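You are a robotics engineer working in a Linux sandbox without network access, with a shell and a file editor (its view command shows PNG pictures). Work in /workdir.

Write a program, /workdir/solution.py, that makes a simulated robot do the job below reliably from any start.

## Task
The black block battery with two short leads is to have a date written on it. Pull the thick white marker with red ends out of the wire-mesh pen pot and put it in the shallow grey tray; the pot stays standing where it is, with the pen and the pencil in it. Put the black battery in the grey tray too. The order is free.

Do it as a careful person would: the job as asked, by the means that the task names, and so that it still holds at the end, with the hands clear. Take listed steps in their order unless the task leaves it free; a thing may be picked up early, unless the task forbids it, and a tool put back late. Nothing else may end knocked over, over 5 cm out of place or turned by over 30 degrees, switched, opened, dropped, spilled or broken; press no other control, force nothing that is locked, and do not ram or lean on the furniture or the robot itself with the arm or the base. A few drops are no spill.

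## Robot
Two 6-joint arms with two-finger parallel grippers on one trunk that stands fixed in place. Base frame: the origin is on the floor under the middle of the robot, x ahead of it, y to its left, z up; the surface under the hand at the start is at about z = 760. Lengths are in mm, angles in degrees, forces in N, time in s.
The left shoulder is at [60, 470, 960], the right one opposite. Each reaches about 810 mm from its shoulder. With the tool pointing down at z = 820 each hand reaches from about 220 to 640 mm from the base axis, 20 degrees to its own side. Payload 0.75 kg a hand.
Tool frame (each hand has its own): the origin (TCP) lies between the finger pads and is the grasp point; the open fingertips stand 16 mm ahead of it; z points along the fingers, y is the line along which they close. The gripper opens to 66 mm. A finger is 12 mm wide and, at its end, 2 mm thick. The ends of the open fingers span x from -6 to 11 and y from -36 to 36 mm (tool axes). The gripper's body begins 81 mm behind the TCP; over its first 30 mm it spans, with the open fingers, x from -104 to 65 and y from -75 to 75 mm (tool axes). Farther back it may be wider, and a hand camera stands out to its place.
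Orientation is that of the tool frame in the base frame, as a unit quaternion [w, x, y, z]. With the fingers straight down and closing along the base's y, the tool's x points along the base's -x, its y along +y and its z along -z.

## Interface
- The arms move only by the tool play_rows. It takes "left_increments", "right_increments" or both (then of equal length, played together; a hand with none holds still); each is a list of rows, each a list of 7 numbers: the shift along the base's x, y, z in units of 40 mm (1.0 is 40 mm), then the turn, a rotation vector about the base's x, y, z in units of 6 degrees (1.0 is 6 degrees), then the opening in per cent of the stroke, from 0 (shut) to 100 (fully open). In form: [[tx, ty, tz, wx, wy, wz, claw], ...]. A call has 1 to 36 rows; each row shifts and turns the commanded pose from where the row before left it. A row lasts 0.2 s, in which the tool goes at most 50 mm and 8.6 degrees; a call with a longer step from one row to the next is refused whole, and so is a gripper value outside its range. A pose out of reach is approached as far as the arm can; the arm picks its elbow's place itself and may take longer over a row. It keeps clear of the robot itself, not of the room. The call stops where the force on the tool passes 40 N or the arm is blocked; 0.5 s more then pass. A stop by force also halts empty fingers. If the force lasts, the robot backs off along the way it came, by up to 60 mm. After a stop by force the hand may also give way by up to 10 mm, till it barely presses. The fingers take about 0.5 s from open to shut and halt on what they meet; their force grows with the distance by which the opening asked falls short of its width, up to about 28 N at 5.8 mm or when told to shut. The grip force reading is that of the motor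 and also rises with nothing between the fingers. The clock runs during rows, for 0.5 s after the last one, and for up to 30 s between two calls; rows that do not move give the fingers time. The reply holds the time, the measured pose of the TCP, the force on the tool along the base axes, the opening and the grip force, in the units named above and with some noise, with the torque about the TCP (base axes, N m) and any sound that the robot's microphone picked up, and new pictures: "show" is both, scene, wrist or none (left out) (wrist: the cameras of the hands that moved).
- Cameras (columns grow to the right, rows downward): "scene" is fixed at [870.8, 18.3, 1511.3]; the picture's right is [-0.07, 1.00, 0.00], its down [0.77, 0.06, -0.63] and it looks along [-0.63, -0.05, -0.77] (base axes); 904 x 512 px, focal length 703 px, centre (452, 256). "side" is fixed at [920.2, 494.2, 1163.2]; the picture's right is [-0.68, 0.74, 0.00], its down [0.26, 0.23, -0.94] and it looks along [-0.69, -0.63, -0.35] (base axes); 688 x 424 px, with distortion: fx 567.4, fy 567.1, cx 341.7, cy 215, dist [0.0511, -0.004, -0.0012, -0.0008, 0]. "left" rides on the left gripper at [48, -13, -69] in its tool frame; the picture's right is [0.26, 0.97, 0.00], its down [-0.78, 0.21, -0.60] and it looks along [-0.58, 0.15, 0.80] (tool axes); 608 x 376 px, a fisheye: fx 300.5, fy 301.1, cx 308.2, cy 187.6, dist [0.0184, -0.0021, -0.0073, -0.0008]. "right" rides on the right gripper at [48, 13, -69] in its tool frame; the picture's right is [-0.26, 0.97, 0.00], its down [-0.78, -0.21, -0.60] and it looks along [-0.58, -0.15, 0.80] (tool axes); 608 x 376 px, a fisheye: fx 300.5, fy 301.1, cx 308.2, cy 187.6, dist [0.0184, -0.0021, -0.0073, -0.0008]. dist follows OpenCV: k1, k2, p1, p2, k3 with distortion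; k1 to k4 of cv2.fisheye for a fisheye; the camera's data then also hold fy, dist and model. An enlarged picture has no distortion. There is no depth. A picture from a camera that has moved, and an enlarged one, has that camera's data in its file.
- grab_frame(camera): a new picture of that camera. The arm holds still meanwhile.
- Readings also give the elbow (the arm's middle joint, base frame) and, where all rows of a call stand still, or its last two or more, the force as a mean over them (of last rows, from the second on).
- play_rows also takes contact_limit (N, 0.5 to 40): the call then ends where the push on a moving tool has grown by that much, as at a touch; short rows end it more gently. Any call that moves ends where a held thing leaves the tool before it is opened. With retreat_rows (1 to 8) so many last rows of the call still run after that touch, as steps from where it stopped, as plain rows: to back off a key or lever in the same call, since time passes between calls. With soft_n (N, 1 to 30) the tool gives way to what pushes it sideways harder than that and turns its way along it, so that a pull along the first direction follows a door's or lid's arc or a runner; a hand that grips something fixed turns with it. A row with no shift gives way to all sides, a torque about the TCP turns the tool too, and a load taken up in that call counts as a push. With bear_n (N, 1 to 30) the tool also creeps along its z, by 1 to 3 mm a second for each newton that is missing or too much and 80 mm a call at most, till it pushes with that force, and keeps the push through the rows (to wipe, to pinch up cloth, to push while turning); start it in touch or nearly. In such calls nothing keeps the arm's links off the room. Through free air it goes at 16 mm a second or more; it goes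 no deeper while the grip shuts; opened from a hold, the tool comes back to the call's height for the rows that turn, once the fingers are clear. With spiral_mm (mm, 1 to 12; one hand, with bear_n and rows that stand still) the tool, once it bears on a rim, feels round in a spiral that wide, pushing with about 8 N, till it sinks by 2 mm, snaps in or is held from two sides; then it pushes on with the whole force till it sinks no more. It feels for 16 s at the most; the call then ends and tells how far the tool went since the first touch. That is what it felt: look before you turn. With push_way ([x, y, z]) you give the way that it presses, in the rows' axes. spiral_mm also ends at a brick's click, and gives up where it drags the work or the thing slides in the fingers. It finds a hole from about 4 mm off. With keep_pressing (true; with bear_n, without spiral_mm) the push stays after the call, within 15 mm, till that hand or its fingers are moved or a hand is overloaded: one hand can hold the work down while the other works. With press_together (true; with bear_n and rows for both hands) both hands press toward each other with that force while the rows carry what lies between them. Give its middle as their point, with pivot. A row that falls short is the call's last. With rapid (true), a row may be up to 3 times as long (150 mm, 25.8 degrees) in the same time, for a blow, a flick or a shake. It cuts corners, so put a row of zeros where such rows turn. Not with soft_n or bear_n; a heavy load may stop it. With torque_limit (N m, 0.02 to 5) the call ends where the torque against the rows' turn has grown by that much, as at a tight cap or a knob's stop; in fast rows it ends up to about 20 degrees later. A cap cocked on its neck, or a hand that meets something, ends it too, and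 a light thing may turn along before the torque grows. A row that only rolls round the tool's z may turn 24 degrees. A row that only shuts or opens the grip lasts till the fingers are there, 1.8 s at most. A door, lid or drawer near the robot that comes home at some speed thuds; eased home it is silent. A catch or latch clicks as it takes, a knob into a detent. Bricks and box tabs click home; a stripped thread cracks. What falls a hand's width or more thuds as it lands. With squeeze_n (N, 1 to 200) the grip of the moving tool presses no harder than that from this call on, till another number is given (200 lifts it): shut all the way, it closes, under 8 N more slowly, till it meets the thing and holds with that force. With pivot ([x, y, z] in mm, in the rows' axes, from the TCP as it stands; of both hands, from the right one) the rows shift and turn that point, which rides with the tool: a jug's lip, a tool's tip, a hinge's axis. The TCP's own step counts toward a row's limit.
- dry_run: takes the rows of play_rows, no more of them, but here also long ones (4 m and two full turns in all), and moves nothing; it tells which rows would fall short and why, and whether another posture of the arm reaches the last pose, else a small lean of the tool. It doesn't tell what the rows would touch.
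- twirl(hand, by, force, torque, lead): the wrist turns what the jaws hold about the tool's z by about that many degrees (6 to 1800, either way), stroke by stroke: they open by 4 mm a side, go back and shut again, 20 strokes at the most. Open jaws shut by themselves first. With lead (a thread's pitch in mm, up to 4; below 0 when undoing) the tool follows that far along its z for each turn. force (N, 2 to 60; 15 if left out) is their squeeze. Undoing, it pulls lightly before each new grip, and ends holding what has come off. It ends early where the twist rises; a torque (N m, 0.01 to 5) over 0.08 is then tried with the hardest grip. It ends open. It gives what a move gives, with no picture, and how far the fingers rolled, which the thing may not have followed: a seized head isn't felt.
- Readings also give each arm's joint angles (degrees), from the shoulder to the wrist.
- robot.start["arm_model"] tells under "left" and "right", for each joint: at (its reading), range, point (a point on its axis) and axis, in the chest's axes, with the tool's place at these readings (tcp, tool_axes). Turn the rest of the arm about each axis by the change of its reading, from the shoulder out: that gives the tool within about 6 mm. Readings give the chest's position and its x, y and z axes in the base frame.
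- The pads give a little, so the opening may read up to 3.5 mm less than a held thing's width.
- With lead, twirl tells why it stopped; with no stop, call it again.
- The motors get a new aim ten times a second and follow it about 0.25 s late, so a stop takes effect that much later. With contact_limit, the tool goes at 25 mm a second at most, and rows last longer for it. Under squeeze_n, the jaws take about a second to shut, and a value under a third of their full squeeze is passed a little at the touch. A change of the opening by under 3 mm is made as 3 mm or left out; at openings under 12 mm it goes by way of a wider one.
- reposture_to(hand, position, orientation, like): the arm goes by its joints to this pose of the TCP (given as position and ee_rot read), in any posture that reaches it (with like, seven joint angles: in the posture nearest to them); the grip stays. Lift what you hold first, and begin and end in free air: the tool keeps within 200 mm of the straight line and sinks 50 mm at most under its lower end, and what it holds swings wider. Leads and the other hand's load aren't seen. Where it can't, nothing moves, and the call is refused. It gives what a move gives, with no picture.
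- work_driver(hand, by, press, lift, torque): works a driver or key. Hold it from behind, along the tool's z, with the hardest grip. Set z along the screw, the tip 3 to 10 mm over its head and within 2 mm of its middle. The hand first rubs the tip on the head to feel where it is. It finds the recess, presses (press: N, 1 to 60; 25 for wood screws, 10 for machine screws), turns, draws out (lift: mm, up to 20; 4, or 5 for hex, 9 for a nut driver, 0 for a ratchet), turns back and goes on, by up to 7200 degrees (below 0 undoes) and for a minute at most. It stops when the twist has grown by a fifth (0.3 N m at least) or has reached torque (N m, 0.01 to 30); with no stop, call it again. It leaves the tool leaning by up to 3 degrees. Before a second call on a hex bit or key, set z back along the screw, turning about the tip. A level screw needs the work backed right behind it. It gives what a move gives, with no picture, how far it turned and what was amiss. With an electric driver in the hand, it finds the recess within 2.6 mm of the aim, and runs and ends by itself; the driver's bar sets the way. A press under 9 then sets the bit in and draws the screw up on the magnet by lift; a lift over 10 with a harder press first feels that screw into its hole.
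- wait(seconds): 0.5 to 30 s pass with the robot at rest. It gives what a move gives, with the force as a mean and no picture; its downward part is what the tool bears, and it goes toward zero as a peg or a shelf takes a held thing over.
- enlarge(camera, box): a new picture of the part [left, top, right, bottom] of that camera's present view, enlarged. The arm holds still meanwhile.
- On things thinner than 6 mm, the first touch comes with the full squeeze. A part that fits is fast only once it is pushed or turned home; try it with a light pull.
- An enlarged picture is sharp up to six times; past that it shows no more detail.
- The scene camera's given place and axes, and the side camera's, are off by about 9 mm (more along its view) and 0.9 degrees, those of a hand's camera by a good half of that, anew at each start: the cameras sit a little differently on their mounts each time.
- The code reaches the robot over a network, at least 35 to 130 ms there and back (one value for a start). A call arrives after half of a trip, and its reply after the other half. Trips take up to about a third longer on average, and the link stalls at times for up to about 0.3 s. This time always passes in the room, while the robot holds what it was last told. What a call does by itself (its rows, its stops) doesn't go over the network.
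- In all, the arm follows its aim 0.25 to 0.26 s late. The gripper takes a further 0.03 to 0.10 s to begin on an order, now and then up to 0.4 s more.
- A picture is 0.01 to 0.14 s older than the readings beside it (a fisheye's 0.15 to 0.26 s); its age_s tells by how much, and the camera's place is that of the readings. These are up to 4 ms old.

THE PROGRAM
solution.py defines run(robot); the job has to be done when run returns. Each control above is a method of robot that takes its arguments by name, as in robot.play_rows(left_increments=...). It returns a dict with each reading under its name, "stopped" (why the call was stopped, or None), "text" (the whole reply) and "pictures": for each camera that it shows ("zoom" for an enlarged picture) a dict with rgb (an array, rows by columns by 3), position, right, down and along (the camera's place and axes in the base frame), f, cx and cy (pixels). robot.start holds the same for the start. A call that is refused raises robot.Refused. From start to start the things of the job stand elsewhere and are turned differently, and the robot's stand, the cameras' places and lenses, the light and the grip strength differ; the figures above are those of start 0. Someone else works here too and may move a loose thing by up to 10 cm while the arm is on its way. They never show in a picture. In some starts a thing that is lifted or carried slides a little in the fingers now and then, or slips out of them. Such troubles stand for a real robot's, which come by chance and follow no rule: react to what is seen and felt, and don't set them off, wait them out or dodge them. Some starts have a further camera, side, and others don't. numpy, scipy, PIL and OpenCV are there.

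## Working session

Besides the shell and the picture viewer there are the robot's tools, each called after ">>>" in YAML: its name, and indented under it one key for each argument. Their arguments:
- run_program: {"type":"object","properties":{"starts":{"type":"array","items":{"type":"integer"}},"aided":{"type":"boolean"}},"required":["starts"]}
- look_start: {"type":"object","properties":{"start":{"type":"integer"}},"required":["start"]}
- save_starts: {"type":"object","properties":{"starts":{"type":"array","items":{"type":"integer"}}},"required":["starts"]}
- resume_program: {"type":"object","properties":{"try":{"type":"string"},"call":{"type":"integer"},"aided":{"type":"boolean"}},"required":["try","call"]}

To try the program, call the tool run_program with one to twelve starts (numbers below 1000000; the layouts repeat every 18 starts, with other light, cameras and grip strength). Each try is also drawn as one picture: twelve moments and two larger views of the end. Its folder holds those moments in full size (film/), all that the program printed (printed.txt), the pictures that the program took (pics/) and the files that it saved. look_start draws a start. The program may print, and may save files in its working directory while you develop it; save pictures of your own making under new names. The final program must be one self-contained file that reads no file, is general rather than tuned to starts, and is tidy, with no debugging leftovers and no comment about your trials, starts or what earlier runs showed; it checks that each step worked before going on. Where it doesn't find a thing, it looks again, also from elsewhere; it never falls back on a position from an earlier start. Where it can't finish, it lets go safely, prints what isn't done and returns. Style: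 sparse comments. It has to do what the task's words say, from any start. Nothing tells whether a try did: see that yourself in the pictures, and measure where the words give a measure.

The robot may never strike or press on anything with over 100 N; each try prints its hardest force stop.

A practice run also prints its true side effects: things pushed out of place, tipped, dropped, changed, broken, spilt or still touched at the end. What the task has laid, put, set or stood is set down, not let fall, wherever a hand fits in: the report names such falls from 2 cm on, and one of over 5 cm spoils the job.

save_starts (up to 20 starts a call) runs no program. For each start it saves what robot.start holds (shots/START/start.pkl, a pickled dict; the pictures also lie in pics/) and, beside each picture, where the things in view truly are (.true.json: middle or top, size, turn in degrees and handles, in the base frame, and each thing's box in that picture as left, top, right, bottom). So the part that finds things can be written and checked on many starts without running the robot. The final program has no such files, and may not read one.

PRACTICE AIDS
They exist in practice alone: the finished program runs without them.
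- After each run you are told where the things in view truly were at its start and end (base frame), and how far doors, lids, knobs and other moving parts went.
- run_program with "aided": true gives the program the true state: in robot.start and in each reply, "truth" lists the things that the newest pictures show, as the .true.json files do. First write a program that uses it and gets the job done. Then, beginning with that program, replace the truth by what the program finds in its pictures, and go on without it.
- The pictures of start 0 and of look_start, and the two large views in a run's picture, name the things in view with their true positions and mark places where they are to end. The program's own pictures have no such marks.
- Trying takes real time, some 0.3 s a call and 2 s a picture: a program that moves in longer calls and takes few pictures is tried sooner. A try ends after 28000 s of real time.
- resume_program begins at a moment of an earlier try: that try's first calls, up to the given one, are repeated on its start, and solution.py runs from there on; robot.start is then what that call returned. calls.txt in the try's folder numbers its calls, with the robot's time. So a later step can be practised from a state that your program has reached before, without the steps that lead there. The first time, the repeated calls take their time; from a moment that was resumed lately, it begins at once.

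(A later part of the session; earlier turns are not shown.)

>>> run_program:
  starts: [845179,451199,700833,613476,169450,540004,630006,720009,810015]

```text
start 845179: the program ran to its end; ended at 208 s after 106 calls; force stops 0; side effects: none; picture: runs/042_start845179/film.png
truly, at the start (base frame, mm): marker pen middle [472.0, 66.0, 831.0], turned 17.0 degrees; parts tray top [434.0, 201.0, 764.0], turned 176.0 degrees; torch battery middle [481.0, -175.0, 770.0], turned 175.0 degrees; parts tray middle [434.0, 201.0, 772.0], turned 176.0 degrees; pencil middle [498.0, 34.0, 849.0], turned 151.0 degrees; pen middle [469.0, 22.0, 835.0], turned 92.0 degrees; pen pot middle [470.0, 50.0, 809.0], turned -90.0 degrees; treble knob middle [599.0, 202.0, 771.0], turned to 50.0 degrees (shut -135.0, open 135.0); bass knob middle [604.0, 183.0, 771.0], turned to -0.0 degrees (shut -135.0, open 135.0); volume knob middle [608.0, 164.0, 771.0], turned to 70.0 degrees (shut 0.0, open 270.0); torch tail cap middle [620.0, 370.0, 844.0], turned -90.0 degrees; pocket torch switch middle [605.0, 370.0, 802.0], slid to -0.0 (shut 0.0, open 6.0); pocket torch middle [620.0, 370.0, 798.0], turned -90.0 degrees; amplifier middle [657.0, 195.0, 770.0], turned 102.0 degrees; phone middle [651.0, 86.0, 764.0], turned -78.0 degrees; amplifier power plug middle [713.0, 231.0, 770.0], turned 102.0 degrees
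truly, at the end (base frame, mm): marker pen middle [434.0, 228.0, 774.0], turned 172.0 degrees; parts tray top [433.0, 201.0, 764.0], turned 176.0 degrees; torch battery middle [405.0, 193.0, 774.0], turned -4.0 degrees; sponge middle [420.0, 750.0, 776.0]; block battery middle [555.0, -429.0, 768.0], turned 82.0 degrees; glass fuse middle [556.0, -510.0, 763.0], turned -75.0 degrees; torch tail cap middle [620.0, 370.0, 844.0], turned -90.0 degrees; pocket torch switch middle [605.0, 370.0, 802.0], slid to -0.0 (shut 0.0, open 6.0); rechargeable cell middle [605.0, 642.0, 771.0], turned -91.0 degrees; cell tester sliding contact middle [640.0, 545.0, 790.0], slid to 0.0 (shut 0.0, open 12.0); stylus middle [570.0, -251.0, 764.0], turned 75.0 degrees; red probe middle [612.0, -466.0, 765.0], turned 90.0 degrees; pocket torch middle [620.0, 370.0, 798.0], turned -90.0 degrees; rechargeable cell middle [605.0, 710.0, 771.0], turned -95.0 degrees; cell tester middle [660.0, 505.0, 776.0], turned -90.0 degrees
truly, parts that move: treble knob turns from -135 (shut) to 135 (open) degrees: 50 at the start, 50 to 50 on the way, 50 at the end; bass knob turns from -135 (shut) to 135 (open) degrees: -0 at the start, -0 to -0 on the way, -0 at the end; volume knob turns from 0 (shut) to 270 (open) degrees: 70 at the start, 70 to 70 on the way, 70 at the end; pocket torch switch slides from 0 (shut) to 6 (open) mm: -0 at the start, -0 to -0 on the way, -0 at the end; cell tester sliding contact slides from 0 (shut) to 12 (open) mm: 0 at the start, 0 to 0 on the way, 0 at the end; red clip jaw turns from 0 (shut) to 14 (open) degrees: -0 at the start, -0 to -0 on the way, -0 at the end; torch slide switch slides from 0 (shut) to 4 (open) mm: 0 at the start, 0 to 0 on the way,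 0 at the end
Both lie in the tray.

start 451199: the program ran to its end; ended at 248 s after 119 calls; force stops 0; side effects: none; picture: runs/042_start451199/film.png
truly, at the start (base frame, mm): marker pen middle [422.0, 17.0, 831.0], turned 17.0 degrees; parts tray top [374.0, 152.0, 764.0], turned 172.0 degrees; torch battery middle [471.0, -134.0, 770.0], turned -126.0 degrees; pen middle [419.0, -28.0, 835.0], turned 92.0 degrees; pencil middle [448.0, -16.0, 849.0], turned 151.0 degrees; parts tray middle [374.0, 152.0, 772.0], turned 172.0 degrees; pen pot middle [420.0, 0.0, 809.0], turned -90.0 degrees; torch tail cap middle [570.0, 320.0, 844.0], turned -90.0 degrees; treble knob middle [549.0, 152.0, 771.0], turned to 50.0 degrees (shut -135.0, open 135.0); bass knob middle [554.0, 133.0, 771.0], turned to -0.0 degrees (shut -135.0, open 135.0); volume knob middle [558.0, 114.0, 771.0], turned to 70.0 degrees (shut 0.0, open 270.0); pocket torch switch middle [555.0, 320.0, 802.0], slid to -0.0 (shut 0.0, open 6.0); pocket torch middle [570.0, 320.0, 798.0], turned -90.0 degrees; amplifier middle [607.0, 145.0, 770.0], turned 102.0 degrees; phone middle [601.0, 36.0, 764.0], turned -78.0 degrees; stylus middle [520.0, -301.0, 764.0], turned 75.0 degrees
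truly, at the end (base frame, mm): marker pen middle [358.0, 128.0, 774.0], turned 180.0 degrees; parts tray top [373.0, 153.0, 764.0], turned 172.0 degrees; torch battery middle [351.0, 179.0, 774.0], turned -13.0 degrees; sponge middle [370.0, 700.0, 776.0]; block battery middle [505.0, -479.0, 768.0], turned 82.0 degrees; stylus middle [520.0, -301.0, 764.0], turned 75.0 degrees; torch tail cap middle [570.0, 320.0, 844.0], turned -90.0 degrees; red probe middle [562.0, -516.0, 765.0], turned 90.0 degrees; circuit board middle [605.0, -395.0, 767.0], turned -84.0 degrees; pocket torch switch middle [555.0, 320.0, 802.0], slid to -0.0 (shut 0.0, open 6.0); cell tester middle [610.0, 455.0, 776.0], turned -90.0 degrees; pocket torch middle [570.0, 320.0, 798.0], turned -90.0 degrees; black probe middle [612.0, -516.0, 766.0], turned 90.0 degrees; pen middle [419.0, -28.0, 835.0], turned 92.0 degrees
truly, parts that move: treble knob turns from -135 (shut) to 135 (open) degrees: 50 at the start, 50 to 50 on the way, 50 at the end; bass knob turns from -135 (shut) to 135 (open) degrees: -0 at the start, -0 to -0 on the way, -0 at the end; volume knob turns from 0 (shut) to 270 (open) degrees: 70 at the start, 70 to 70 on the way, 70 at the end; pocket torch switch slides from 0 (shut) to 6 (open) mm: -0 at the start, -0 to -0 on the way, -0 at the end; red clip jaw turns from 0 (shut) to 14 (open) degrees: -0 at the start, -0 to -0 on the way, -0 at the end
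Trying again: the battery is not before the fingers
Both lie in the tray.

start 700833: the program ran to its end; ended at 209 s after 99 calls; force stops 0; side effects: none; picture: runs/042_start700833/film.png
truly, at the start (base frame, mm): marker pen middle [472.0, -33.0, 831.0], turned 17.0 degrees; parts tray top [383.0, 161.0, 764.0], turned -23.0 degrees; torch battery middle [482.0, -218.0, 770.0], turned 14.0 degrees; pen middle [469.0, -78.0, 835.0], turned 92.0 degrees; pencil middle [498.0, -66.0, 849.0], turned 151.0 degrees; pen pot middle [470.0, -50.0, 809.0], turned -90.0 degrees; parts tray middle [383.0, 161.0, 772.0], turned -23.0 degrees; torch tail cap middle [620.0, 270.0, 844.0], turned -90.0 degrees; treble knob middle [599.0, 102.0, 771.0], turned to 50.0 degrees (shut -135.0, open 135.0); bass knob middle [604.0, 83.0, 771.0], turned to -0.0 degrees (shut -135.0, open 135.0); stylus middle [570.0, -350.0, 764.0], turned 75.0 degrees; torch reflector middle [661.0, -207.0, 777.0], turned -58.0 degrees; volume knob middle [608.0, 64.0, 771.0], turned to 70.0 degrees (shut 0.0, open 270.0); pocket torch middle [620.0, 270.0, 798.0], turned -90.0 degrees; phone middle [651.0, -13.0, 764.0], turned -78.0 degrees; red clip jaw middle [680.0, -128.0, 767.0], turned to -0.0 degrees (shut 0.0, open 14.0)
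truly, at the end (base frame, mm): marker pen middle [396.0, 191.0, 774.0], turned -13.0 degrees; parts tray top [379.0, 162.0, 764.0], turned -22.0 degrees; torch battery middle [413.0, 148.0, 774.0], turned -23.0 degrees; stylus middle [570.0, -350.0, 764.0], turned 75.0 degrees; rechargeable cell middle [605.0, 542.0, 771.0], turned -91.0 degrees; block battery middle [555.0, -529.0, 768.0], turned 82.0 degrees; rechargeable cell middle [605.0, 610.0, 771.0], turned -95.0 degrees; pen middle [469.0, -78.0, 835.0], turned 92.0 degrees; cell tester sliding contact middle [640.0, 445.0, 790.0], slid to 0.0 (shut 0.0, open 12.0); cell tray middle [635.0, 575.0, 767.0], turned -90.0 degrees; pencil middle [498.0, -66.0, 849.0], turned 151.0 degrees; glass fuse middle [556.0, -610.0, 763.0], turned -75.0 degrees; rechargeable cell middle [661.0, 542.0, 771.0], turned -83.0 degrees; torch tail cap middle [620.0, 270.0, 844.0], turned -90.0 degrees
truly, parts that move: treble knob turns from -135 (shut) to 135 (open) degrees: 50 at the start, 50 to 50 on the way, 50 at the end; bass knob turns from -135 (shut) to 135 (open) degrees: -0 at the start, -0 to -0 on the way, -0 at the end; volume knob turns from 0 (shut) to 270 (open) degrees: 70 at the start, 70 to 70 on the way, 70 at the end; red clip jaw turns from 0 (shut) to 14 (open) degrees: -0 at the start, -0 to -0 on the way, -0 at the end; torch slide switch slides from 0 (shut) to 4 (open) mm: 0 at the start, 0 to 0 on the way, 0 at the end; pocket torch switch slides from 0 (shut) to 6 (open) mm: -0 at the start, -0 to -0 on the way, -0 at the end; cell tester sliding contact slides from 0 (shut) to 12 (open) mm: 0 at the start, 0 to 0 on the way, 0 at the end
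Both lie in the tray.

start 613476: the program ran to its end; ended at 217 s after 107 calls; force stops 0; side effects: none; picture: runs/042_start613476/film.png
truly, at the start (base frame, mm): marker pen middle [472.0, -33.0, 831.0], turned 17.0 degrees; parts tray top [439.0, 168.0, 764.0], turned 7.0 degrees; torch battery middle [502.0, -193.0, 770.0], turned -13.0 degrees; pen middle [469.0, -78.0, 835.0], turned 92.0 degrees; pencil middle [498.0, -66.0, 849.0], turned 151.0 degrees; pen pot middle [470.0, -50.0, 809.0], turned -90.0 degrees; parts tray middle [439.0, 168.0, 772.0], turned 7.0 degrees
truly, at the end (base frame, mm): marker pen middle [432.0, 193.0, 774.0], turned 179.0 degrees; parts tray top [438.0, 167.0, 764.0], turned 7.0 degrees; torch battery middle [420.0, 151.0, 774.0], turned 6.0 degrees; sponge middle [420.0, 650.0, 776.0]; stylus middle [570.0, -350.0, 764.0], turned 75.0 degrees; block battery middle [555.0, -529.0, 768.0], turned 82.0 degrees; rechargeable cell middle [605.0, 542.0, 771.0], turned -91.0 degrees; rechargeable cell middle [605.0, 610.0, 771.0], turned -95.0 degrees; pen middle [469.0, -78.0, 835.0], turned 92.0 degrees; pencil middle [498.0, -66.0, 849.0], turned 151.0 degrees; cell tray middle [635.0, 575.0, 767.0], turned -90.0 degrees; glass fuse middle [556.0, -610.0, 763.0], turned -75.0 degrees
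truly, parts that move: red clip jaw turns from 0 (shut) to 14 (open) degrees: -0 at the start, -0 to -0 on the way, -0 at the end; bass knob turns from -135 (shut) to 135 (open) degrees: -0 at the start, -0 to -0 on the way, -0 at the end; treble knob turns from -135 (shut) to 135 (open) degrees: 50 at the start, 50 to 50 on the way, 50 at the end; volume knob turns from 0 (shut) to 270 (open) degrees: 70 at the start, 70 to 70 on the way, 70 at the end; pocket torch switch slides from 0 (shut) to 6 (open) mm: -0 at the start, -0 to -0 on the way, -0 at the end; cell tester sliding contact slides from 0 (shut) to 12 (open) mm: 0 at the start, 0 to 0 on the way, 0 at the end
Trying again: the battery is not before the fingers
Both lie in the tray.

start 169450: the program ran to its end; ended at 185 s after 92 calls; force stops 0; side effects: none; picture: runs/042_start169450/film.png
truly, at the start (base frame, mm): marker pen middle [522.0, 16.0, 831.0], turned 17.0 degrees; parts tray top [406.0, 203.0, 764.0], turned -132.0 degrees; torch battery middle [411.0, -168.0, 770.0], turned -174.0 degrees; pen middle [519.0, -28.0, 835.0], turned 92.0 degrees; pencil middle [548.0, -16.0, 849.0], turned 151.0 degrees; pen pot middle [520.0, 0.0, 809.0], turned -90.0 degrees; parts tray middle [406.0, 203.0, 772.0], turned -132.0 degrees; stylus middle [620.0, -301.0, 764.0], turned 75.0 degrees; volume knob middle [658.0, 114.0, 771.0], turned to 70.0 degrees (shut 0.0, open 270.0); torch reflector middle [711.0, -157.0, 777.0], turned -58.0 degrees; bass knob middle [654.0, 133.0, 771.0], turned to -0.0 degrees (shut -135.0, open 135.0); phone middle [701.0, 36.0, 764.0], turned -78.0 degrees; treble knob middle [649.0, 152.0, 771.0], turned to 50.0 degrees (shut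 -135.0, open 135.0)
truly, at the end (base frame, mm): marker pen middle [382.0, 225.0, 774.0], turned -146.0 degrees; parts tray top [405.0, 202.0, 764.0], turned -132.0 degrees; torch battery middle [402.0, 153.0, 774.0], turned -142.0 degrees; block battery middle [605.0, -479.0, 768.0], turned 82.0 degrees; glass fuse middle [606.0, -560.0, 763.0], turned -75.0 degrees; rechargeable cell middle [655.0, 592.0, 771.0], turned -91.0 degrees; parts tray middle [405.0, 202.0, 772.0], turned -132.0 degrees
truly, parts that move: volume knob turns from 0 (shut) to 270 (open) degrees: 70 at the start, 70 to 70 on the way, 70 at the end; bass knob turns from -135 (shut) to 135 (open) degrees: -0 at the start, -0 to -0 on the way, -0 at the end; treble knob turns from -135 (shut) to 135 (open) degrees: 50 at the start, 50 to 50 on the way, 50 at the end; red clip jaw turns from 0 (shut) to 14 (open) degrees: -0 at the start, -0 to -0 on the way, -0 at the end; pocket torch switch slides from 0 (shut) to 6 (open) mm: -0 at the start, -0 to -0 on the way, -0 at the end; cell tester sliding contact slides from 0 (shut) to 12 (open) mm: 0 at the start, 0 to 0 on the way, 0 at the end
Trying again: the battery is not before the fingers
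Trying again: the marker did not come to rest where it should
Both lie in the tray.

start 540004: the program ran to its end; ended at 229 s after 108 calls; force stops 0; side effects: none; picture: runs/042_start540004/film.png
truly, at the start (base frame, mm): marker pen middle [422.0, -83.0, 831.0], turned 17.0 degrees; parts tray top [391.0, 143.0, 764.0], turned 167.0 degrees; torch battery middle [452.0, -188.0, 770.0], turned -140.0 degrees; parts tray middle [391.0, 143.0, 772.0], turned 167.0 degrees; pen middle [419.0, -128.0, 835.0], turned 92.0 degrees; pencil middle [448.0, -116.0, 849.0], turned 151.0 degrees; pen pot middle [420.0, -100.0, 809.0], turned -90.0 degrees; torch tail cap middle [570.0, 220.0, 844.0], turned -90.0 degrees; pocket torch switch middle [555.0, 220.0, 802.0], slid to -0.0 (shut 0.0, open 6.0); treble knob middle [549.0, 52.0, 771.0], turned to 50.0 degrees (shut -135.0, open 135.0); bass knob middle [554.0, 33.0, 771.0], turned to -0.0 degrees (shut -135.0, open 135.0); pocket torch middle [570.0, 220.0, 798.0], turned -90.0 degrees; volume knob middle [558.0, 14.0, 771.0], turned to 70.0 degrees (shut 0.0, open 270.0); amplifier middle [607.0, 45.0, 770.0], turned 102.0 degrees; amplifier power plug middle [663.0, 81.0, 770.0], turned 102.0 degrees; phone middle [601.0, -64.0, 764.0], turned -78.0 degrees
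truly, at the end (base frame, mm): marker pen middle [390.0, 167.0, 774.0], turned 156.0 degrees; parts tray top [389.0, 143.0, 764.0], turned 167.0 degrees; torch battery middle [348.0, 130.0, 774.0], turned 164.0 degrees; sponge middle [370.0, 600.0, 776.0]; stylus middle [520.0, -401.0, 764.0], turned 75.0 degrees; block battery middle [505.0, -579.0, 768.0], turned 82.0 degrees; rechargeable cell middle [555.0, 560.0, 771.0], turned -95.0 degrees; rechargeable cell middle [555.0, 492.0, 771.0], turned -91.0 degrees; cell tray middle [585.0, 525.0, 767.0], turned -90.0 degrees; cell tester sliding contact middle [590.0, 395.0, 790.0], slid to 0.0 (shut 0.0, open 12.0); rechargeable cell middle [611.0, 560.0, 771.0], turned -87.0 degrees; circuit board middle [605.0, -495.0, 767.0], turned -84.0 degrees; rechargeable cell middle [611.0, 492.0, 771.0], turned -83.0 degrees; pen middle [419.0, -128.0, 835.0], turned 92.0 degrees; red probe middle [562.0, -616.0, 765.0], turned 90.0 degrees; pencil middle [448.0, -116.0, 849.0], turned 151.0 degrees
truly, parts that move: pocket torch switch slides from 0 (shut) to 6 (open) mm: -0 at the start, -0 to -0 on the way, -0 at the end; treble knob turns from -135 (shut) to 135 (open) degrees: 50 at the start, 50 to 50 on the way, 50 at the end; bass knob turns from -135 (shut) to 135 (open) degrees: -0 at the start, -0 to -0 on the way, -0 at the end; volume knob turns from 0 (shut) to 270 (open) degrees: 70 at the start, 70 to 70 on the way, 70 at the end; cell tester sliding contact slides from 0 (shut) to 12 (open) mm: 0 at the start, 0 to 0 on the way, 0 at the end; red clip jaw turns from 0 (shut) to 14 (open) degrees: -0 at the start, -0 to -0 on the way, -0 at the end
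Both lie in the tray.

start 630006: the program ran to its end; ended at 282 s after 144 calls; force stops 0; side effects: none; picture: runs/042_start630006/film.png
truly, at the start (base frame, mm): marker pen middle [472.0, 16.0, 831.0], turned 17.0 degrees; parts tray top [387.0, 215.0, 764.0], turned -58.0 degrees; torch battery middle [435.0, -149.0, 770.0], turned -129.0 degrees; pen middle [469.0, -28.0, 835.0], turned 92.0 degrees; pencil middle [498.0, -16.0, 849.0], turned 151.0 degrees; pen pot middle [470.0, 0.0, 809.0], turned -90.0 degrees; parts tray middle [387.0, 215.0, 772.0], turned -58.0 degrees; torch tail cap middle [620.0, 320.0, 844.0], turned -90.0 degrees; pocket torch switch middle [605.0, 320.0, 802.0], slid to -0.0 (shut 0.0, open 6.0); treble knob middle [599.0, 152.0, 771.0], turned to 50.0 degrees (shut -135.0, open 135.0); bass knob middle [604.0, 133.0, 771.0], turned to -0.0 degrees (shut -135.0, open 135.0); pocket torch middle [620.0, 320.0, 798.0], turned -90.0 degrees; volume knob middle [608.0, 114.0, 771.0], turned to 70.0 degrees (shut 0.0, open 270.0); stylus middle [570.0, -301.0, 764.0], turned 75.0 degrees; torch reflector middle [661.0, -157.0, 777.0], turned -58.0 degrees; amplifier middle [657.0, 145.0, 770.0], turned 102.0 degrees
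truly, at the end (base frame, mm): marker pen middle [413.0, 222.0, 774.0], turned -52.0 degrees; parts tray top [387.0, 218.0, 764.0], turned -59.0 degrees; torch battery middle [384.0, 177.0, 774.0], turned -56.0 degrees; sponge middle [420.0, 700.0, 776.0]; rechargeable cell middle [605.0, 592.0, 771.0], turned -91.0 degrees; stylus middle [570.0, -301.0, 764.0], turned 75.0 degrees; cell tester sliding contact middle [640.0, 495.0, 790.0], slid to 0.0 (shut 0.0, open 12.0); rechargeable cell middle [605.0, 660.0, 771.0], turned -95.0 degrees; parts tray middle [387.0, 218.0, 772.0], turned -59.0 degrees; torch tail cap middle [620.0, 320.0, 844.0], turned -90.0 degrees; pocket torch switch middle [605.0, 320.0, 802.0], slid to -0.0 (shut 0.0, open 6.0); cell tray middle [635.0, 625.0, 767.0], turned -90.0 degrees; rechargeable cell middle [661.0, 592.0, 771.0], turned -83.0 degrees; cell tester middle [660.0, 455.0, 776.0], turned -90.0 degrees; circuit board middle [655.0, -395.0, 767.0], turned -84.0 degrees
truly, parts that move: pocket torch switch slides from 0 (shut) to 6 (open) mm: -0 at the start, -0 to -0 on the way, -0 at the end; treble knob turns from -135 (shut) to 135 (open) degrees: 50 at the start, 50 to 50 on the way, 50 at the end; bass knob turns from -135 (shut) to 135 (open) degrees: -0 at the start, -0 to -0 on the way, -0 at the end; volume knob turns from 0 (shut) to 270 (open) degrees: 70 at the start, 70 to 70 on the way, 70 at the end; red clip jaw turns from 0 (shut) to 14 (open) degrees: -0 at the start, -0 to -0 on the way, -0 at the end; phone power button slides from 0 (shut) to 0 (open) mm: -0 at the start, -0 to -0 on the way, -0 at the end; cell tester sliding contact slides from 0 (shut) to 12 (open) mm: 0 at the start, 0 to 0 on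 the way, 0 at the end; phone volume down button slides from 0 (shut) to 0 (open) mm: -0 at the start, -0 to -0 on the way, -0 at the end
Trying again: the battery has slipped out of the fingers
Trying again: the battery has slipped out of the fingers
Both lie in the tray.

start 720009: the program ran to its end; ended at 128 s after 70 calls; force stops 0; side effects: none; picture: runs/042_start720009/film.png
truly, at the start (base frame, mm): marker pen middle [499.0, 664.0, 831.0], turned 62.0 degrees; parts tray top [272.0, 757.0, 764.0], turned 97.0 degrees; torch battery middle [661.0, 472.0, 770.0], turned 98.0 degrees; parts tray middle [272.0, 757.0, 772.0], turned 97.0 degrees; torch tail cap middle [389.0, 983.0, 844.0], turned -45.0 degrees; pocket torch switch middle [378.0, 972.0, 802.0], slid to -0.0 (shut 0.0, open 6.0); pocket torch middle [389.0, 983.0, 798.0], turned -45.0 degrees; cell tester sliding contact middle [279.0, 1121.0, 790.0], slid to 0.0 (shut 0.0, open 12.0); treble knob middle [493.0, 850.0, 771.0], turned to 50.0 degrees (shut -135.0, open 135.0); cell tester middle [322.0, 1107.0, 776.0], turned -45.0 degrees; bass knob middle [509.0, 839.0, 771.0], turned to -0.0 degrees (shut -135.0, open 135.0); sponge middle [-21.0, 1110.0, 776.0]; rechargeable cell middle [186.0, 1165.0, 771.0], turned -46.0 degrees; pencil middle [540.0, 659.0, 849.0], turned -164.0 degrees; volume knob middle [526.0, 829.0, 771.0], turned to 70.0 degrees (shut 0.0, open 270.0); pen pot middle [509.0, 651.0, 809.0], turned -45.0 degrees
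truly, at the end (base frame, mm): marker pen middle [251.0, 744.0, 774.0], turned 101.0 degrees; parts tray top [272.0, 757.0, 764.0], turned 97.0 degrees; torch battery middle [283.0, 793.0, 774.0], turned 95.0 degrees; pen middle [528.0, 630.0, 835.0], turned 137.0 degrees; pencil middle [540.0, 659.0, 849.0], turned -164.0 degrees; pen pot middle [509.0, 651.0, 809.0], turned -45.0 degrees
truly, parts that move: pocket torch switch slides from 0 (shut) to 6 (open) mm: -0 at the start, -0 to -0 on the way, -0 at the end; cell tester sliding contact slides from 0 (shut) to 12 (open) mm: 0 at the start, 0 to 0 on the way, 0 at the end; treble knob turns from -135 (shut) to 135 (open) degrees: 50 at the start, 50 to 50 on the way, 50 at the end; bass knob turns from -135 (shut) to 135 (open) degrees: -0 at the start, -0 to -0 on the way, -0 at the end; volume knob turns from 0 (shut) to 270 (open) degrees: 70 at the start, 70 to 70 on the way, 70 at the end; red clip jaw turns from 0 (shut) to 14 (open) degrees: -0 at the start, -0 to -0 on the way, -0 at the end
Both lie in the tray.

start 810015: the program ran to its end; ended at 210 s after 105 calls; force stops 0; side effects: none; picture: runs/042_start810015/film.png
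truly, at the start (base frame, mm): marker pen middle [422.0, -83.0, 831.0], turned 17.0 degrees; parts tray top [390.0, 178.0, 764.0], turned -49.0 degrees; torch battery middle [329.0, -169.0, 770.0], turned 105.0 degrees; pen middle [419.0, -128.0, 835.0], turned 92.0 degrees; pencil middle [448.0, -116.0, 849.0], turned 151.0 degrees; pen pot middle [420.0, -100.0, 809.0], turned -90.0 degrees; parts tray middle [390.0, 178.0, 772.0], turned -49.0 degrees; torch tail cap middle [570.0, 220.0, 844.0], turned -90.0 degrees; pocket torch switch middle [555.0, 220.0, 802.0], slid to -0.0 (shut 0.0, open 6.0); pocket torch middle [570.0, 220.0, 798.0], turned -90.0 degrees; treble knob middle [549.0, 52.0, 771.0], turned to 50.0 degrees (shut -135.0, open 135.0); bass knob middle [554.0, 33.0, 771.0], turned to -0.0 degrees (shut -135.0, open 135.0); volume knob middle [558.0, 14.0, 771.0], turned to 70.0 degrees (shut 0.0, open 270.0); torch reflector middle [611.0, -257.0, 777.0], turned -58.0 degrees; phone middle [601.0, -64.0, 764.0], turned -78.0 degrees; stylus middle [520.0, -401.0, 764.0], turned 75.0 degrees
truly, at the end (base frame, mm): marker pen middle [371.0, 163.0, 774.0], turned 136.0 degrees; parts tray top [389.0, 179.0, 764.0], turned -48.0 degrees; torch battery middle [371.0, 205.0, 774.0], turned 134.0 degrees; sponge middle [370.0, 600.0, 776.0]; stylus middle [520.0, -401.0, 764.0], turned 75.0 degrees; block battery middle [505.0, -579.0, 768.0], turned 82.0 degrees; rechargeable cell middle [555.0, 560.0, 771.0], turned -95.0 degrees; rechargeable cell middle [555.0, 492.0, 771.0], turned -91.0 degrees; cell tray middle [585.0, 525.0, 767.0], turned -90.0 degrees; cell tester sliding contact middle [590.0, 395.0, 790.0], slid to 0.0 (shut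 0.0, open 12.0); circuit board middle [605.0, -495.0, 767.0], turned -84.0 degrees; rechargeable cell middle [611.0, 560.0, 771.0], turned -87.0 degrees; rechargeable cell middle [611.0, 492.0, 771.0], turned -83.0 degrees; red probe middle [562.0, -616.0, 765.0], turned 90.0 degrees; pen middle [419.0, -128.0, 835.0], turned 92.0 degrees; pencil middle [448.0, -116.0, 849.0], turned 151.0 degrees
truly, parts that move: pocket torch switch slides from 0 (shut) to 6 (open) mm: -0 at the start, -0 to -0 on the way, -0 at the end; treble knob turns from -135 (shut) to 135 (open) degrees: 50 at the start, 50 to 50 on the way, 50 at the end; bass knob turns from -135 (shut) to 135 (open) degrees: -0 at the start, -0 to -0 on the way, -0 at the end; volume knob turns from 0 (shut) to 270 (open) degrees: 70 at the start, 70 to 70 on the way, 70 at the end; cell tester sliding contact slides from 0 (shut) to 12 (open) mm: 0 at the start, 0 to 0 on the way, 0 at the end; red clip jaw turns from 0 (shut) to 14 (open) degrees: -0 at the start, -0 to -0 on the way, -0 at the end; phone power button slides from 0 (shut) to 0 (open) mm: -0 at the start, -0 to -0 on the way, -0 at the end
Both lie in the tray.
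```

```bash
cd /workdir && cp v/sh.png v/sh041.png && python dev/fin.py 042 && cp v/sh.png v/sh042.png && cat dev/fin.py && ls runs/042_start169450 runs/042_start169450/film
```

```text
(1280, 1000) (640, 400)
# end views of a batch, cropped from the film's last moment
import sys,glob
from PIL import Image,ImageDraw
ds=sorted(glob.glob(f'/workdir/runs/{sys.argv[1]}_start*'))
print(Image.open(ds[0]+'/film.png').size,Image.open(sorted(glob.glob(ds[0]+'/film/*'))[-1]).size)
W,H=500,300
o=Image.new('RGB',(W*4,H*((len(ds)+3)//4)))
for k,d in enumerate(ds):
    im=Image.open(sorted(glob.glob(d+'/film/*'))[-1]).convert('RGB').resize((W,H),Image.LANCZOS)
    ImageDraw.Draw(im).text((4,4),d.split('start')[1],fill=(255,255,0));o.paste(im,(W*(k%4),H*(k//4)))
o.save('/workdir/v/sh.png')
runs/042_start169450:
calls.txt
film
film.png
pics
printed.txt
solution.py

runs/042_start169450/film:
00_0s.png
01_16s.png
02_28s.png
03_44s.png
04_62s.png
05_77s.png
06_87s.png
07_102s.png
08_126s.png
09_149s.png
10_166s.png
11_185s.png
```

View /workdir/v/sh041.png

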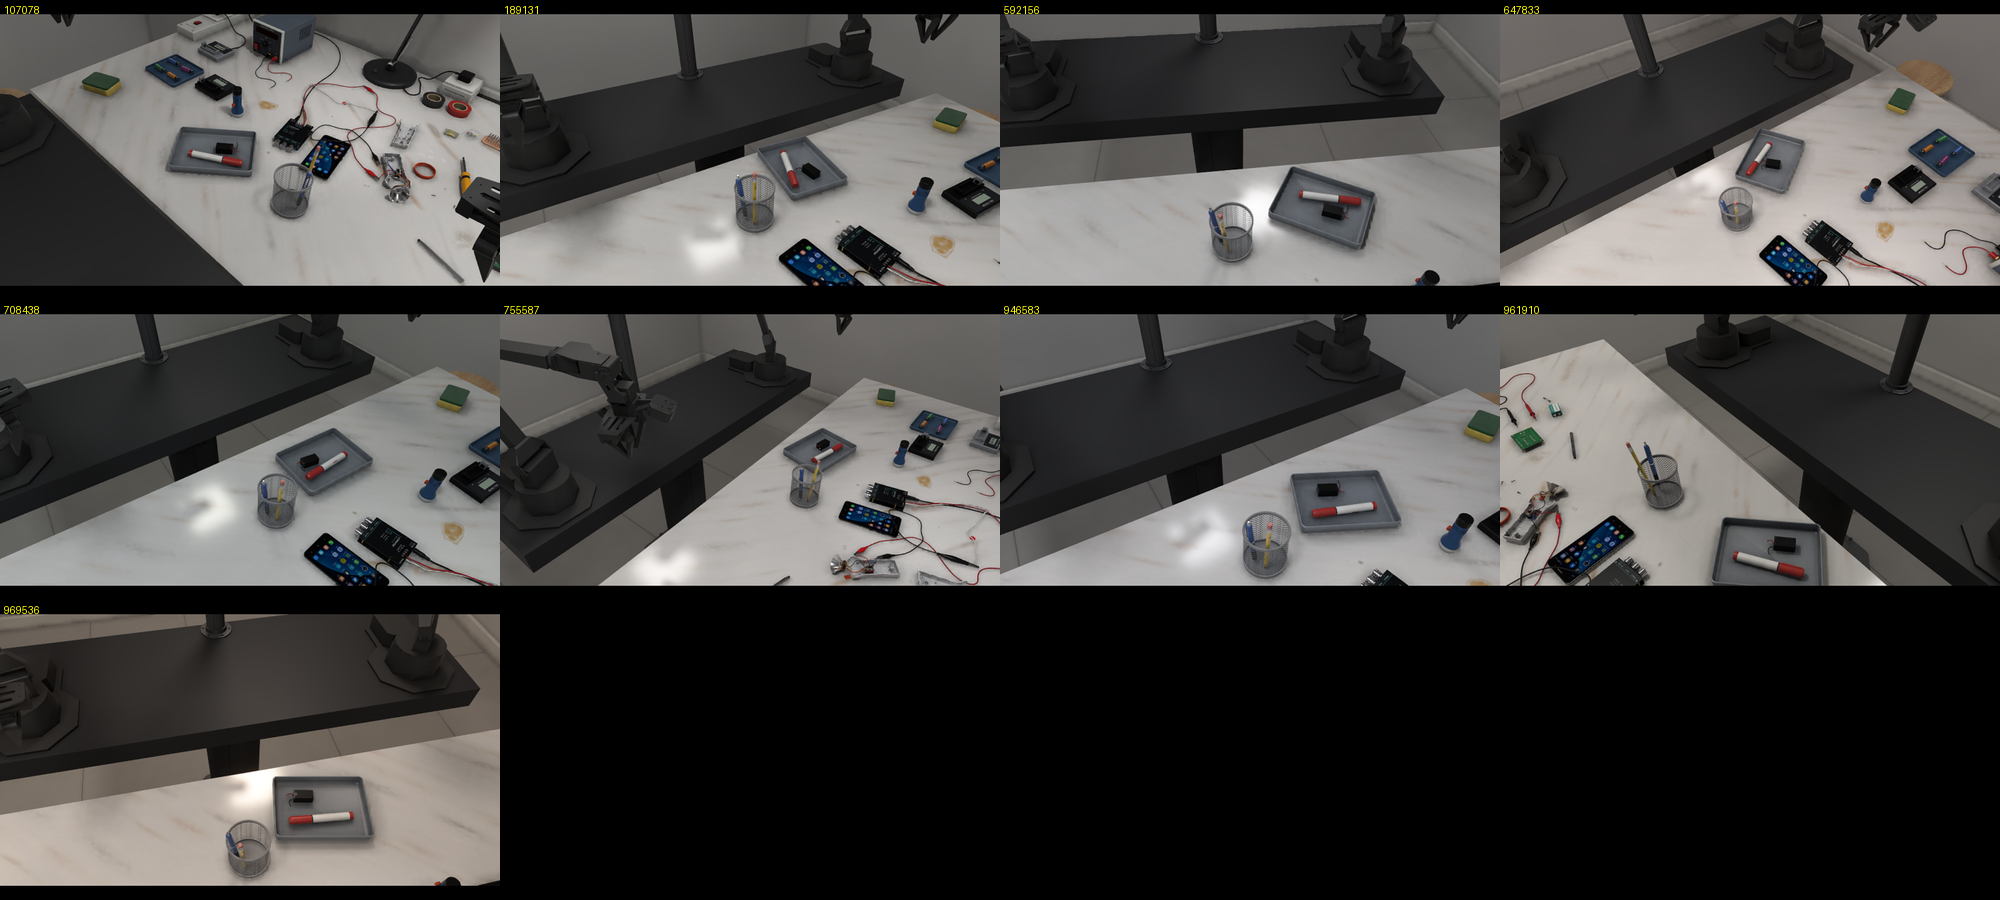

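View /workdir/v/sh042.png

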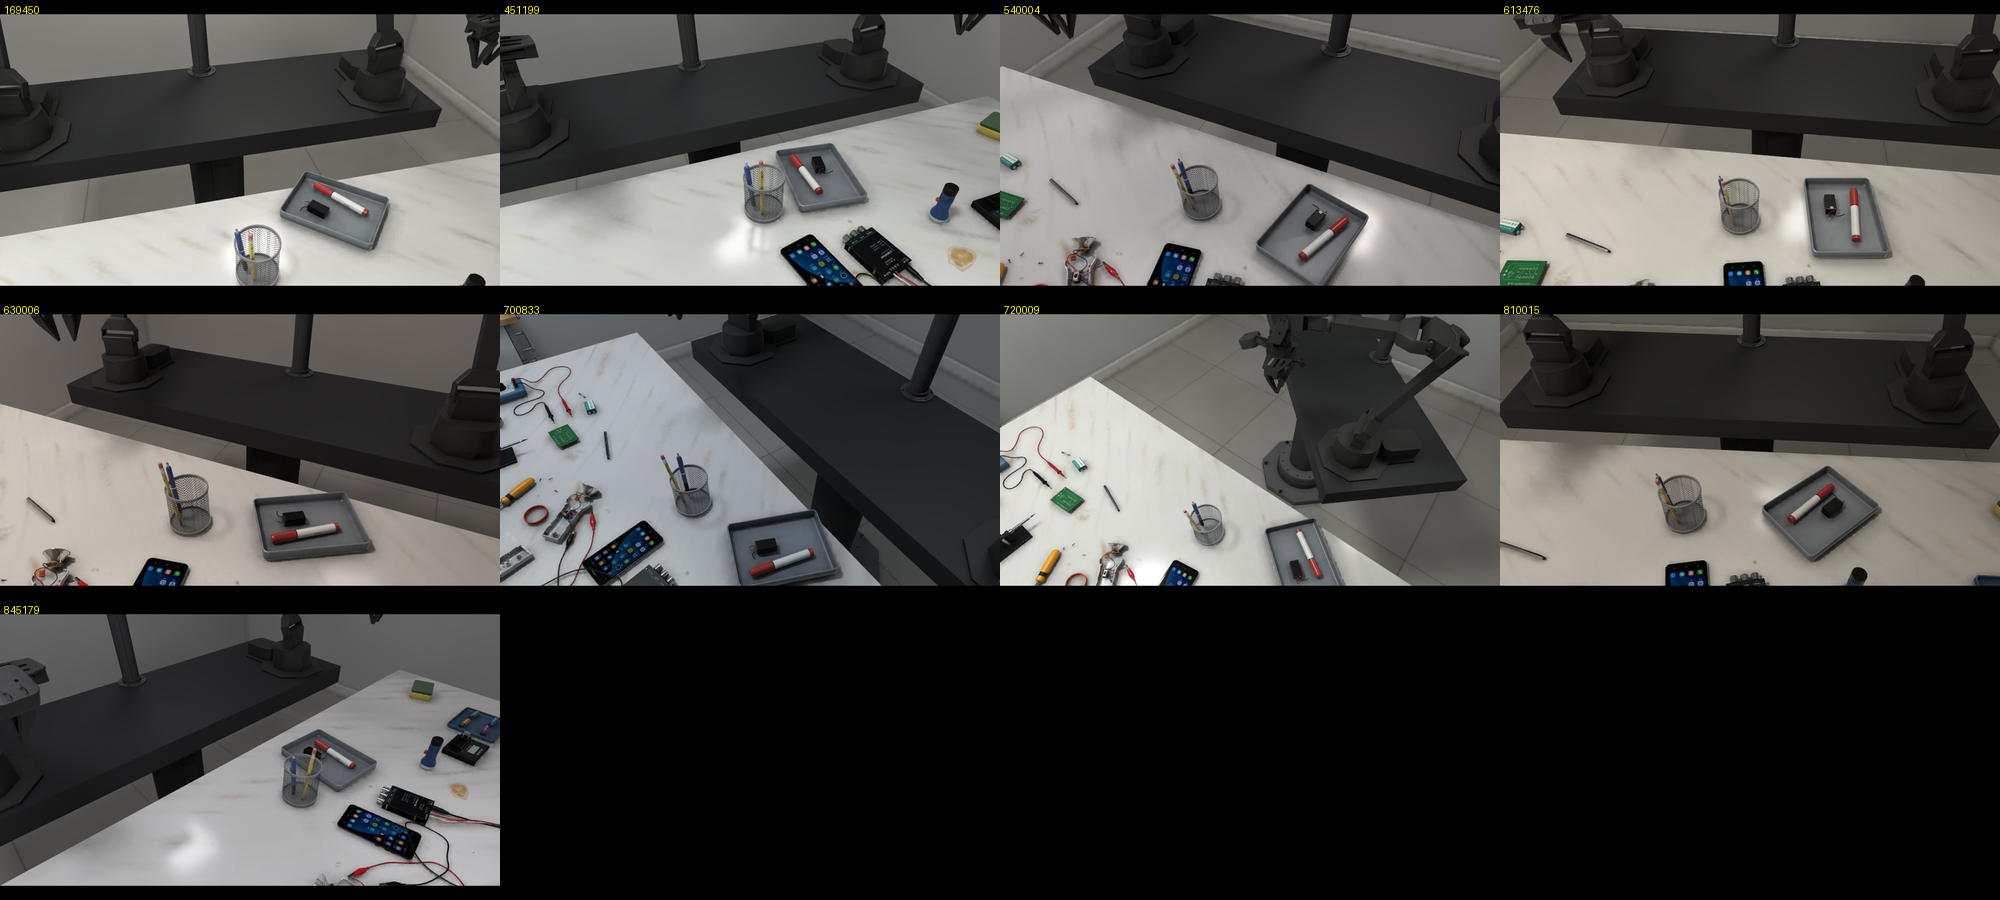

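View /workdir/runs/042_start169450/film.png

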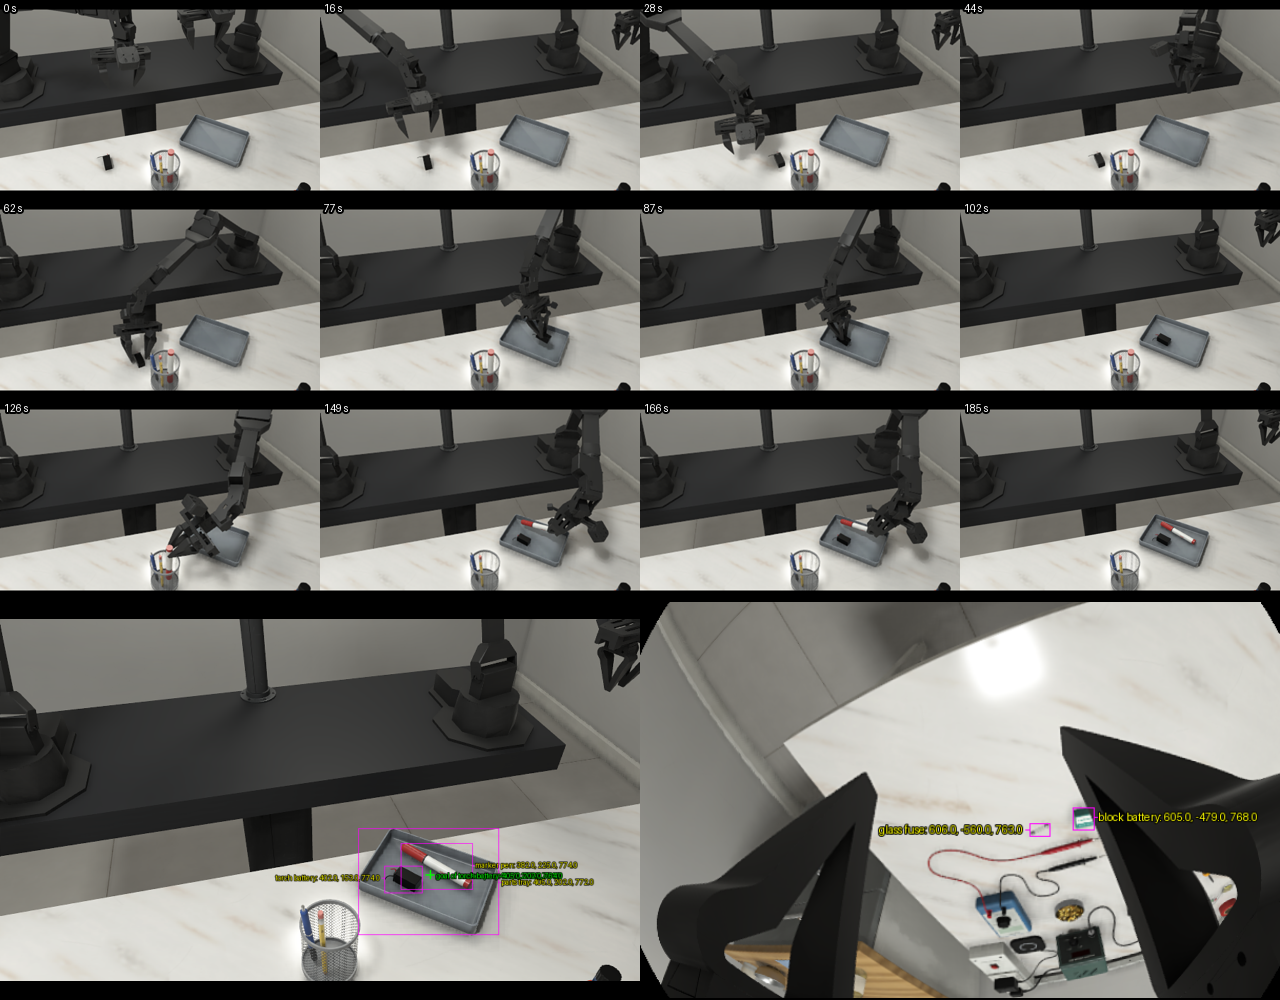

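View /workdir/runs/042_start630006/film.png

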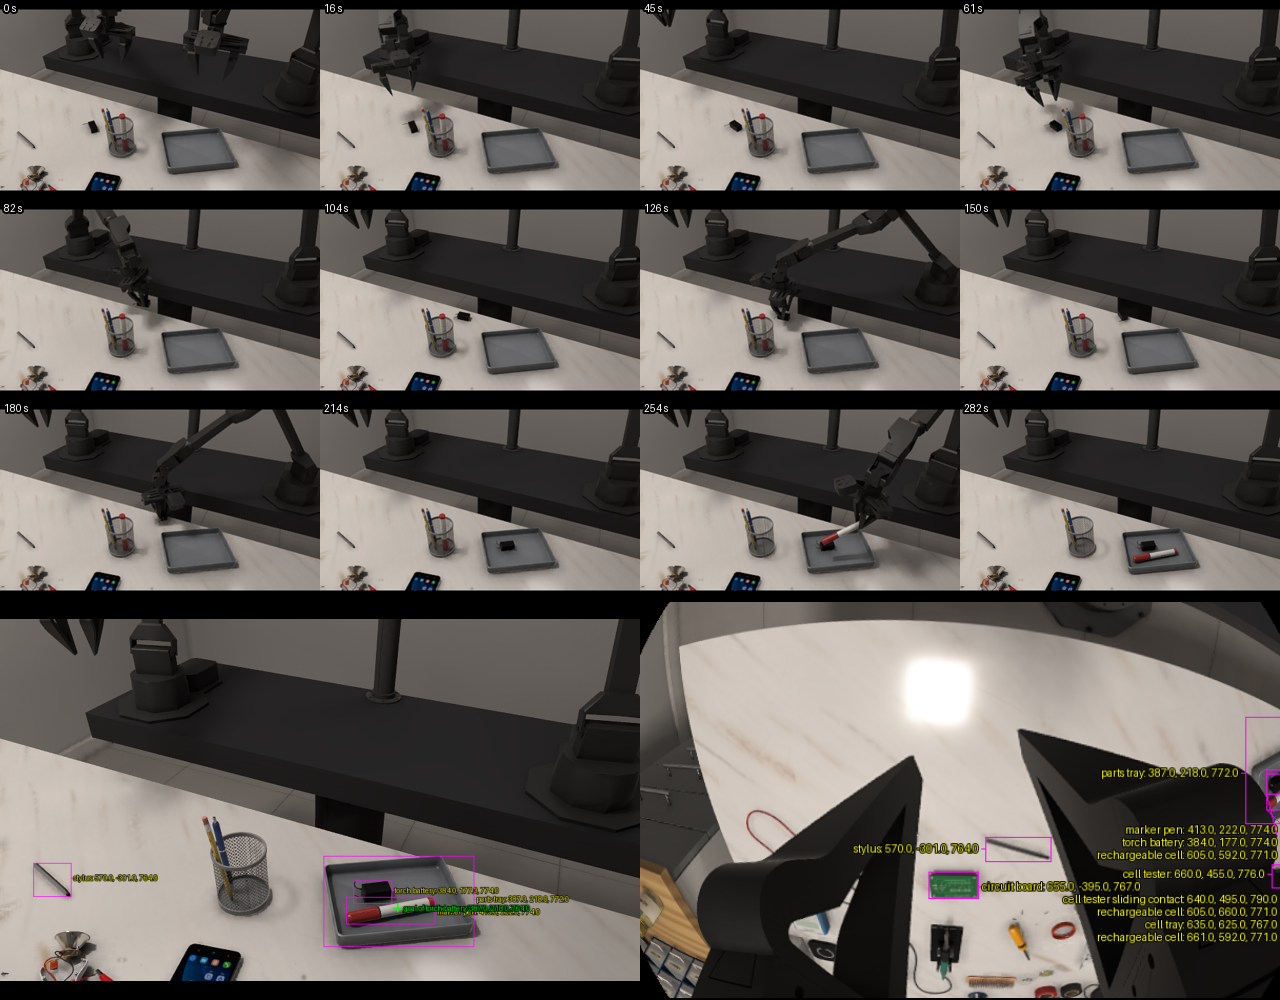

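```bash
cd /workdir && cmp solution.py final_041.py && cmp solution.py runs/042_start169450/solution.py && echo same; grep -nE "open\(|pickle|truth|imwrite|\.save\(|np\.load|DEBUG|debug|sleep|start [0-9]|run [0-9]" solution.py | head; echo ---; grep -n "^import\|^from" solution.py; echo ---; grep -n "#" solution.py | cut -c1-170 | head -40; echo ---; for d in runs/041_start* runs/042_start*; do echo "$d: $(tr '\n' '|' < $d/printed.txt | cut -c1-200)"; done; echo; grep -n "come to rest" -B14 -A4 solution.py | cut -c1-130 | head -60
```

```text
same
---
2:from contextlib import suppress
3:from dataclasses import dataclass, replace
4:from functools import cached_property, partial
5:from itertools import product
7:import cv2
8:import numpy as np
9:from numpy.linalg import inv, norm
10:from scipy import ndimage
11:from scipy.linalg import block_diag
12:from scipy.spatial.transform import Rotation
---
248:CAP, PLUG = (9, -20.5, -66.5), (8.35, 60, 67.5)  # the marker's red ends: radius, inner and outer rim
575:REACH = 585  # of the wrist; farther out, the joints' friction reads as a force that stops the arm
830:LEADS = 16  # how far they stand out from the battery
863:    offset = 0  # how far the hands have shifted it all from where the fixed camera saw it
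874:        hidden, bounds = from_above(view, top, TABLE)[::6, ::6].cumsum(0) > 2.5, []  # past the table's near edge
1014:        if kind is BATTERY:  # off to one side, leads and all, so that a lane stays free for the marker
1227:        # The cameras disagree, but a big difference more likely means that the thing has been moved.
---
runs/041_start107078: Both lie in the tray.|
runs/041_start189131: Both lie in the tray.|
runs/041_start592156: Trying again: the battery has slipped out of the fingers|Trying again: the battery has slipped out of the fingers|Both lie in the tray.|
runs/041_start647833: Both lie in the tray.|
runs/041_start708438: Trying again: the battery is not before the fingers|Both lie in the tray.|
runs/041_start755587: Trying again: the battery is not before the fingers|Both lie in the tray.|
runs/041_start946583: Trying again: the battery is not before the fingers|Both lie in the tray.|
runs/041_start961910: Trying again: the battery is not before the fingers|Both lie in the tray.|
runs/041_start969536: Both lie in the tray.|
runs/042_start169450: Trying again: the battery is not before the fingers|Trying again: the marker did not come to rest where it should|Both lie in the tray.|
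runs/042_start451199: Trying again: the battery is not before the fingers|Both lie in the tray.|
runs/042_start540004: Both lie in the tray.|
runs/042_start613476: Trying again: the battery is not before the fingers|Both lie in the tray.|
runs/042_start630006: Trying again: the battery has slipped out of the fingers|Trying again: the battery has slipped out of the fingers|Both lie in the tray.|
runs/042_start700833: Both lie in the tray.|
runs/042_start720009: Both lie in the tray.|
runs/042_start810015: Both lie in the tray.|
runs/042_start845179: Both lie in the tray.|

1354-    def lay(self, grip, to_tray, leeway):
1355-        arm, held, kind, tray = grip.arm, grip.arm.held, grip.arm.held.kind, self.things[TRAY]
1356-        goal = rest(grip, held, self.things, to_tray)[1]
1357-        if goal is None:
1358-            raise Setback(f"there is no room for the {kind.name}")
1359-        arm.travel(raised(goal, carrying_height(kind)), self.things.obstacles())
1360-        if not to_tray:
1361-            self.held_seen(arm, arm.look())
1362-        elif not self.tray_seen(arm) and not self.tray_stands():
1363-            raise Setback("the tray is not where it was seen")
1364-        goal = self.things[TRAY].pose @ inv(tray.pose) @ goal @ held.pose @ inv(arm.held.pose)
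1365-        arm.settle(raised(goal, 42), 6, vias=[[*goal[:2, 3], arm.pose[2, 3]]])
1366-        if not arm.set_down(goal, leeway):
1367-            arm.move(raised(goal, 60))
1368:            raise Setback(f"the {kind.name} did not come to rest where it should")
1369-        self.things[kind] = self.laid[kind] = Thing(kind, arm.pose @ arm.held.pose)
1370-        arm.release(release_opening(kind))
1371-
1372-    def place(self, grip, to_tray):
```

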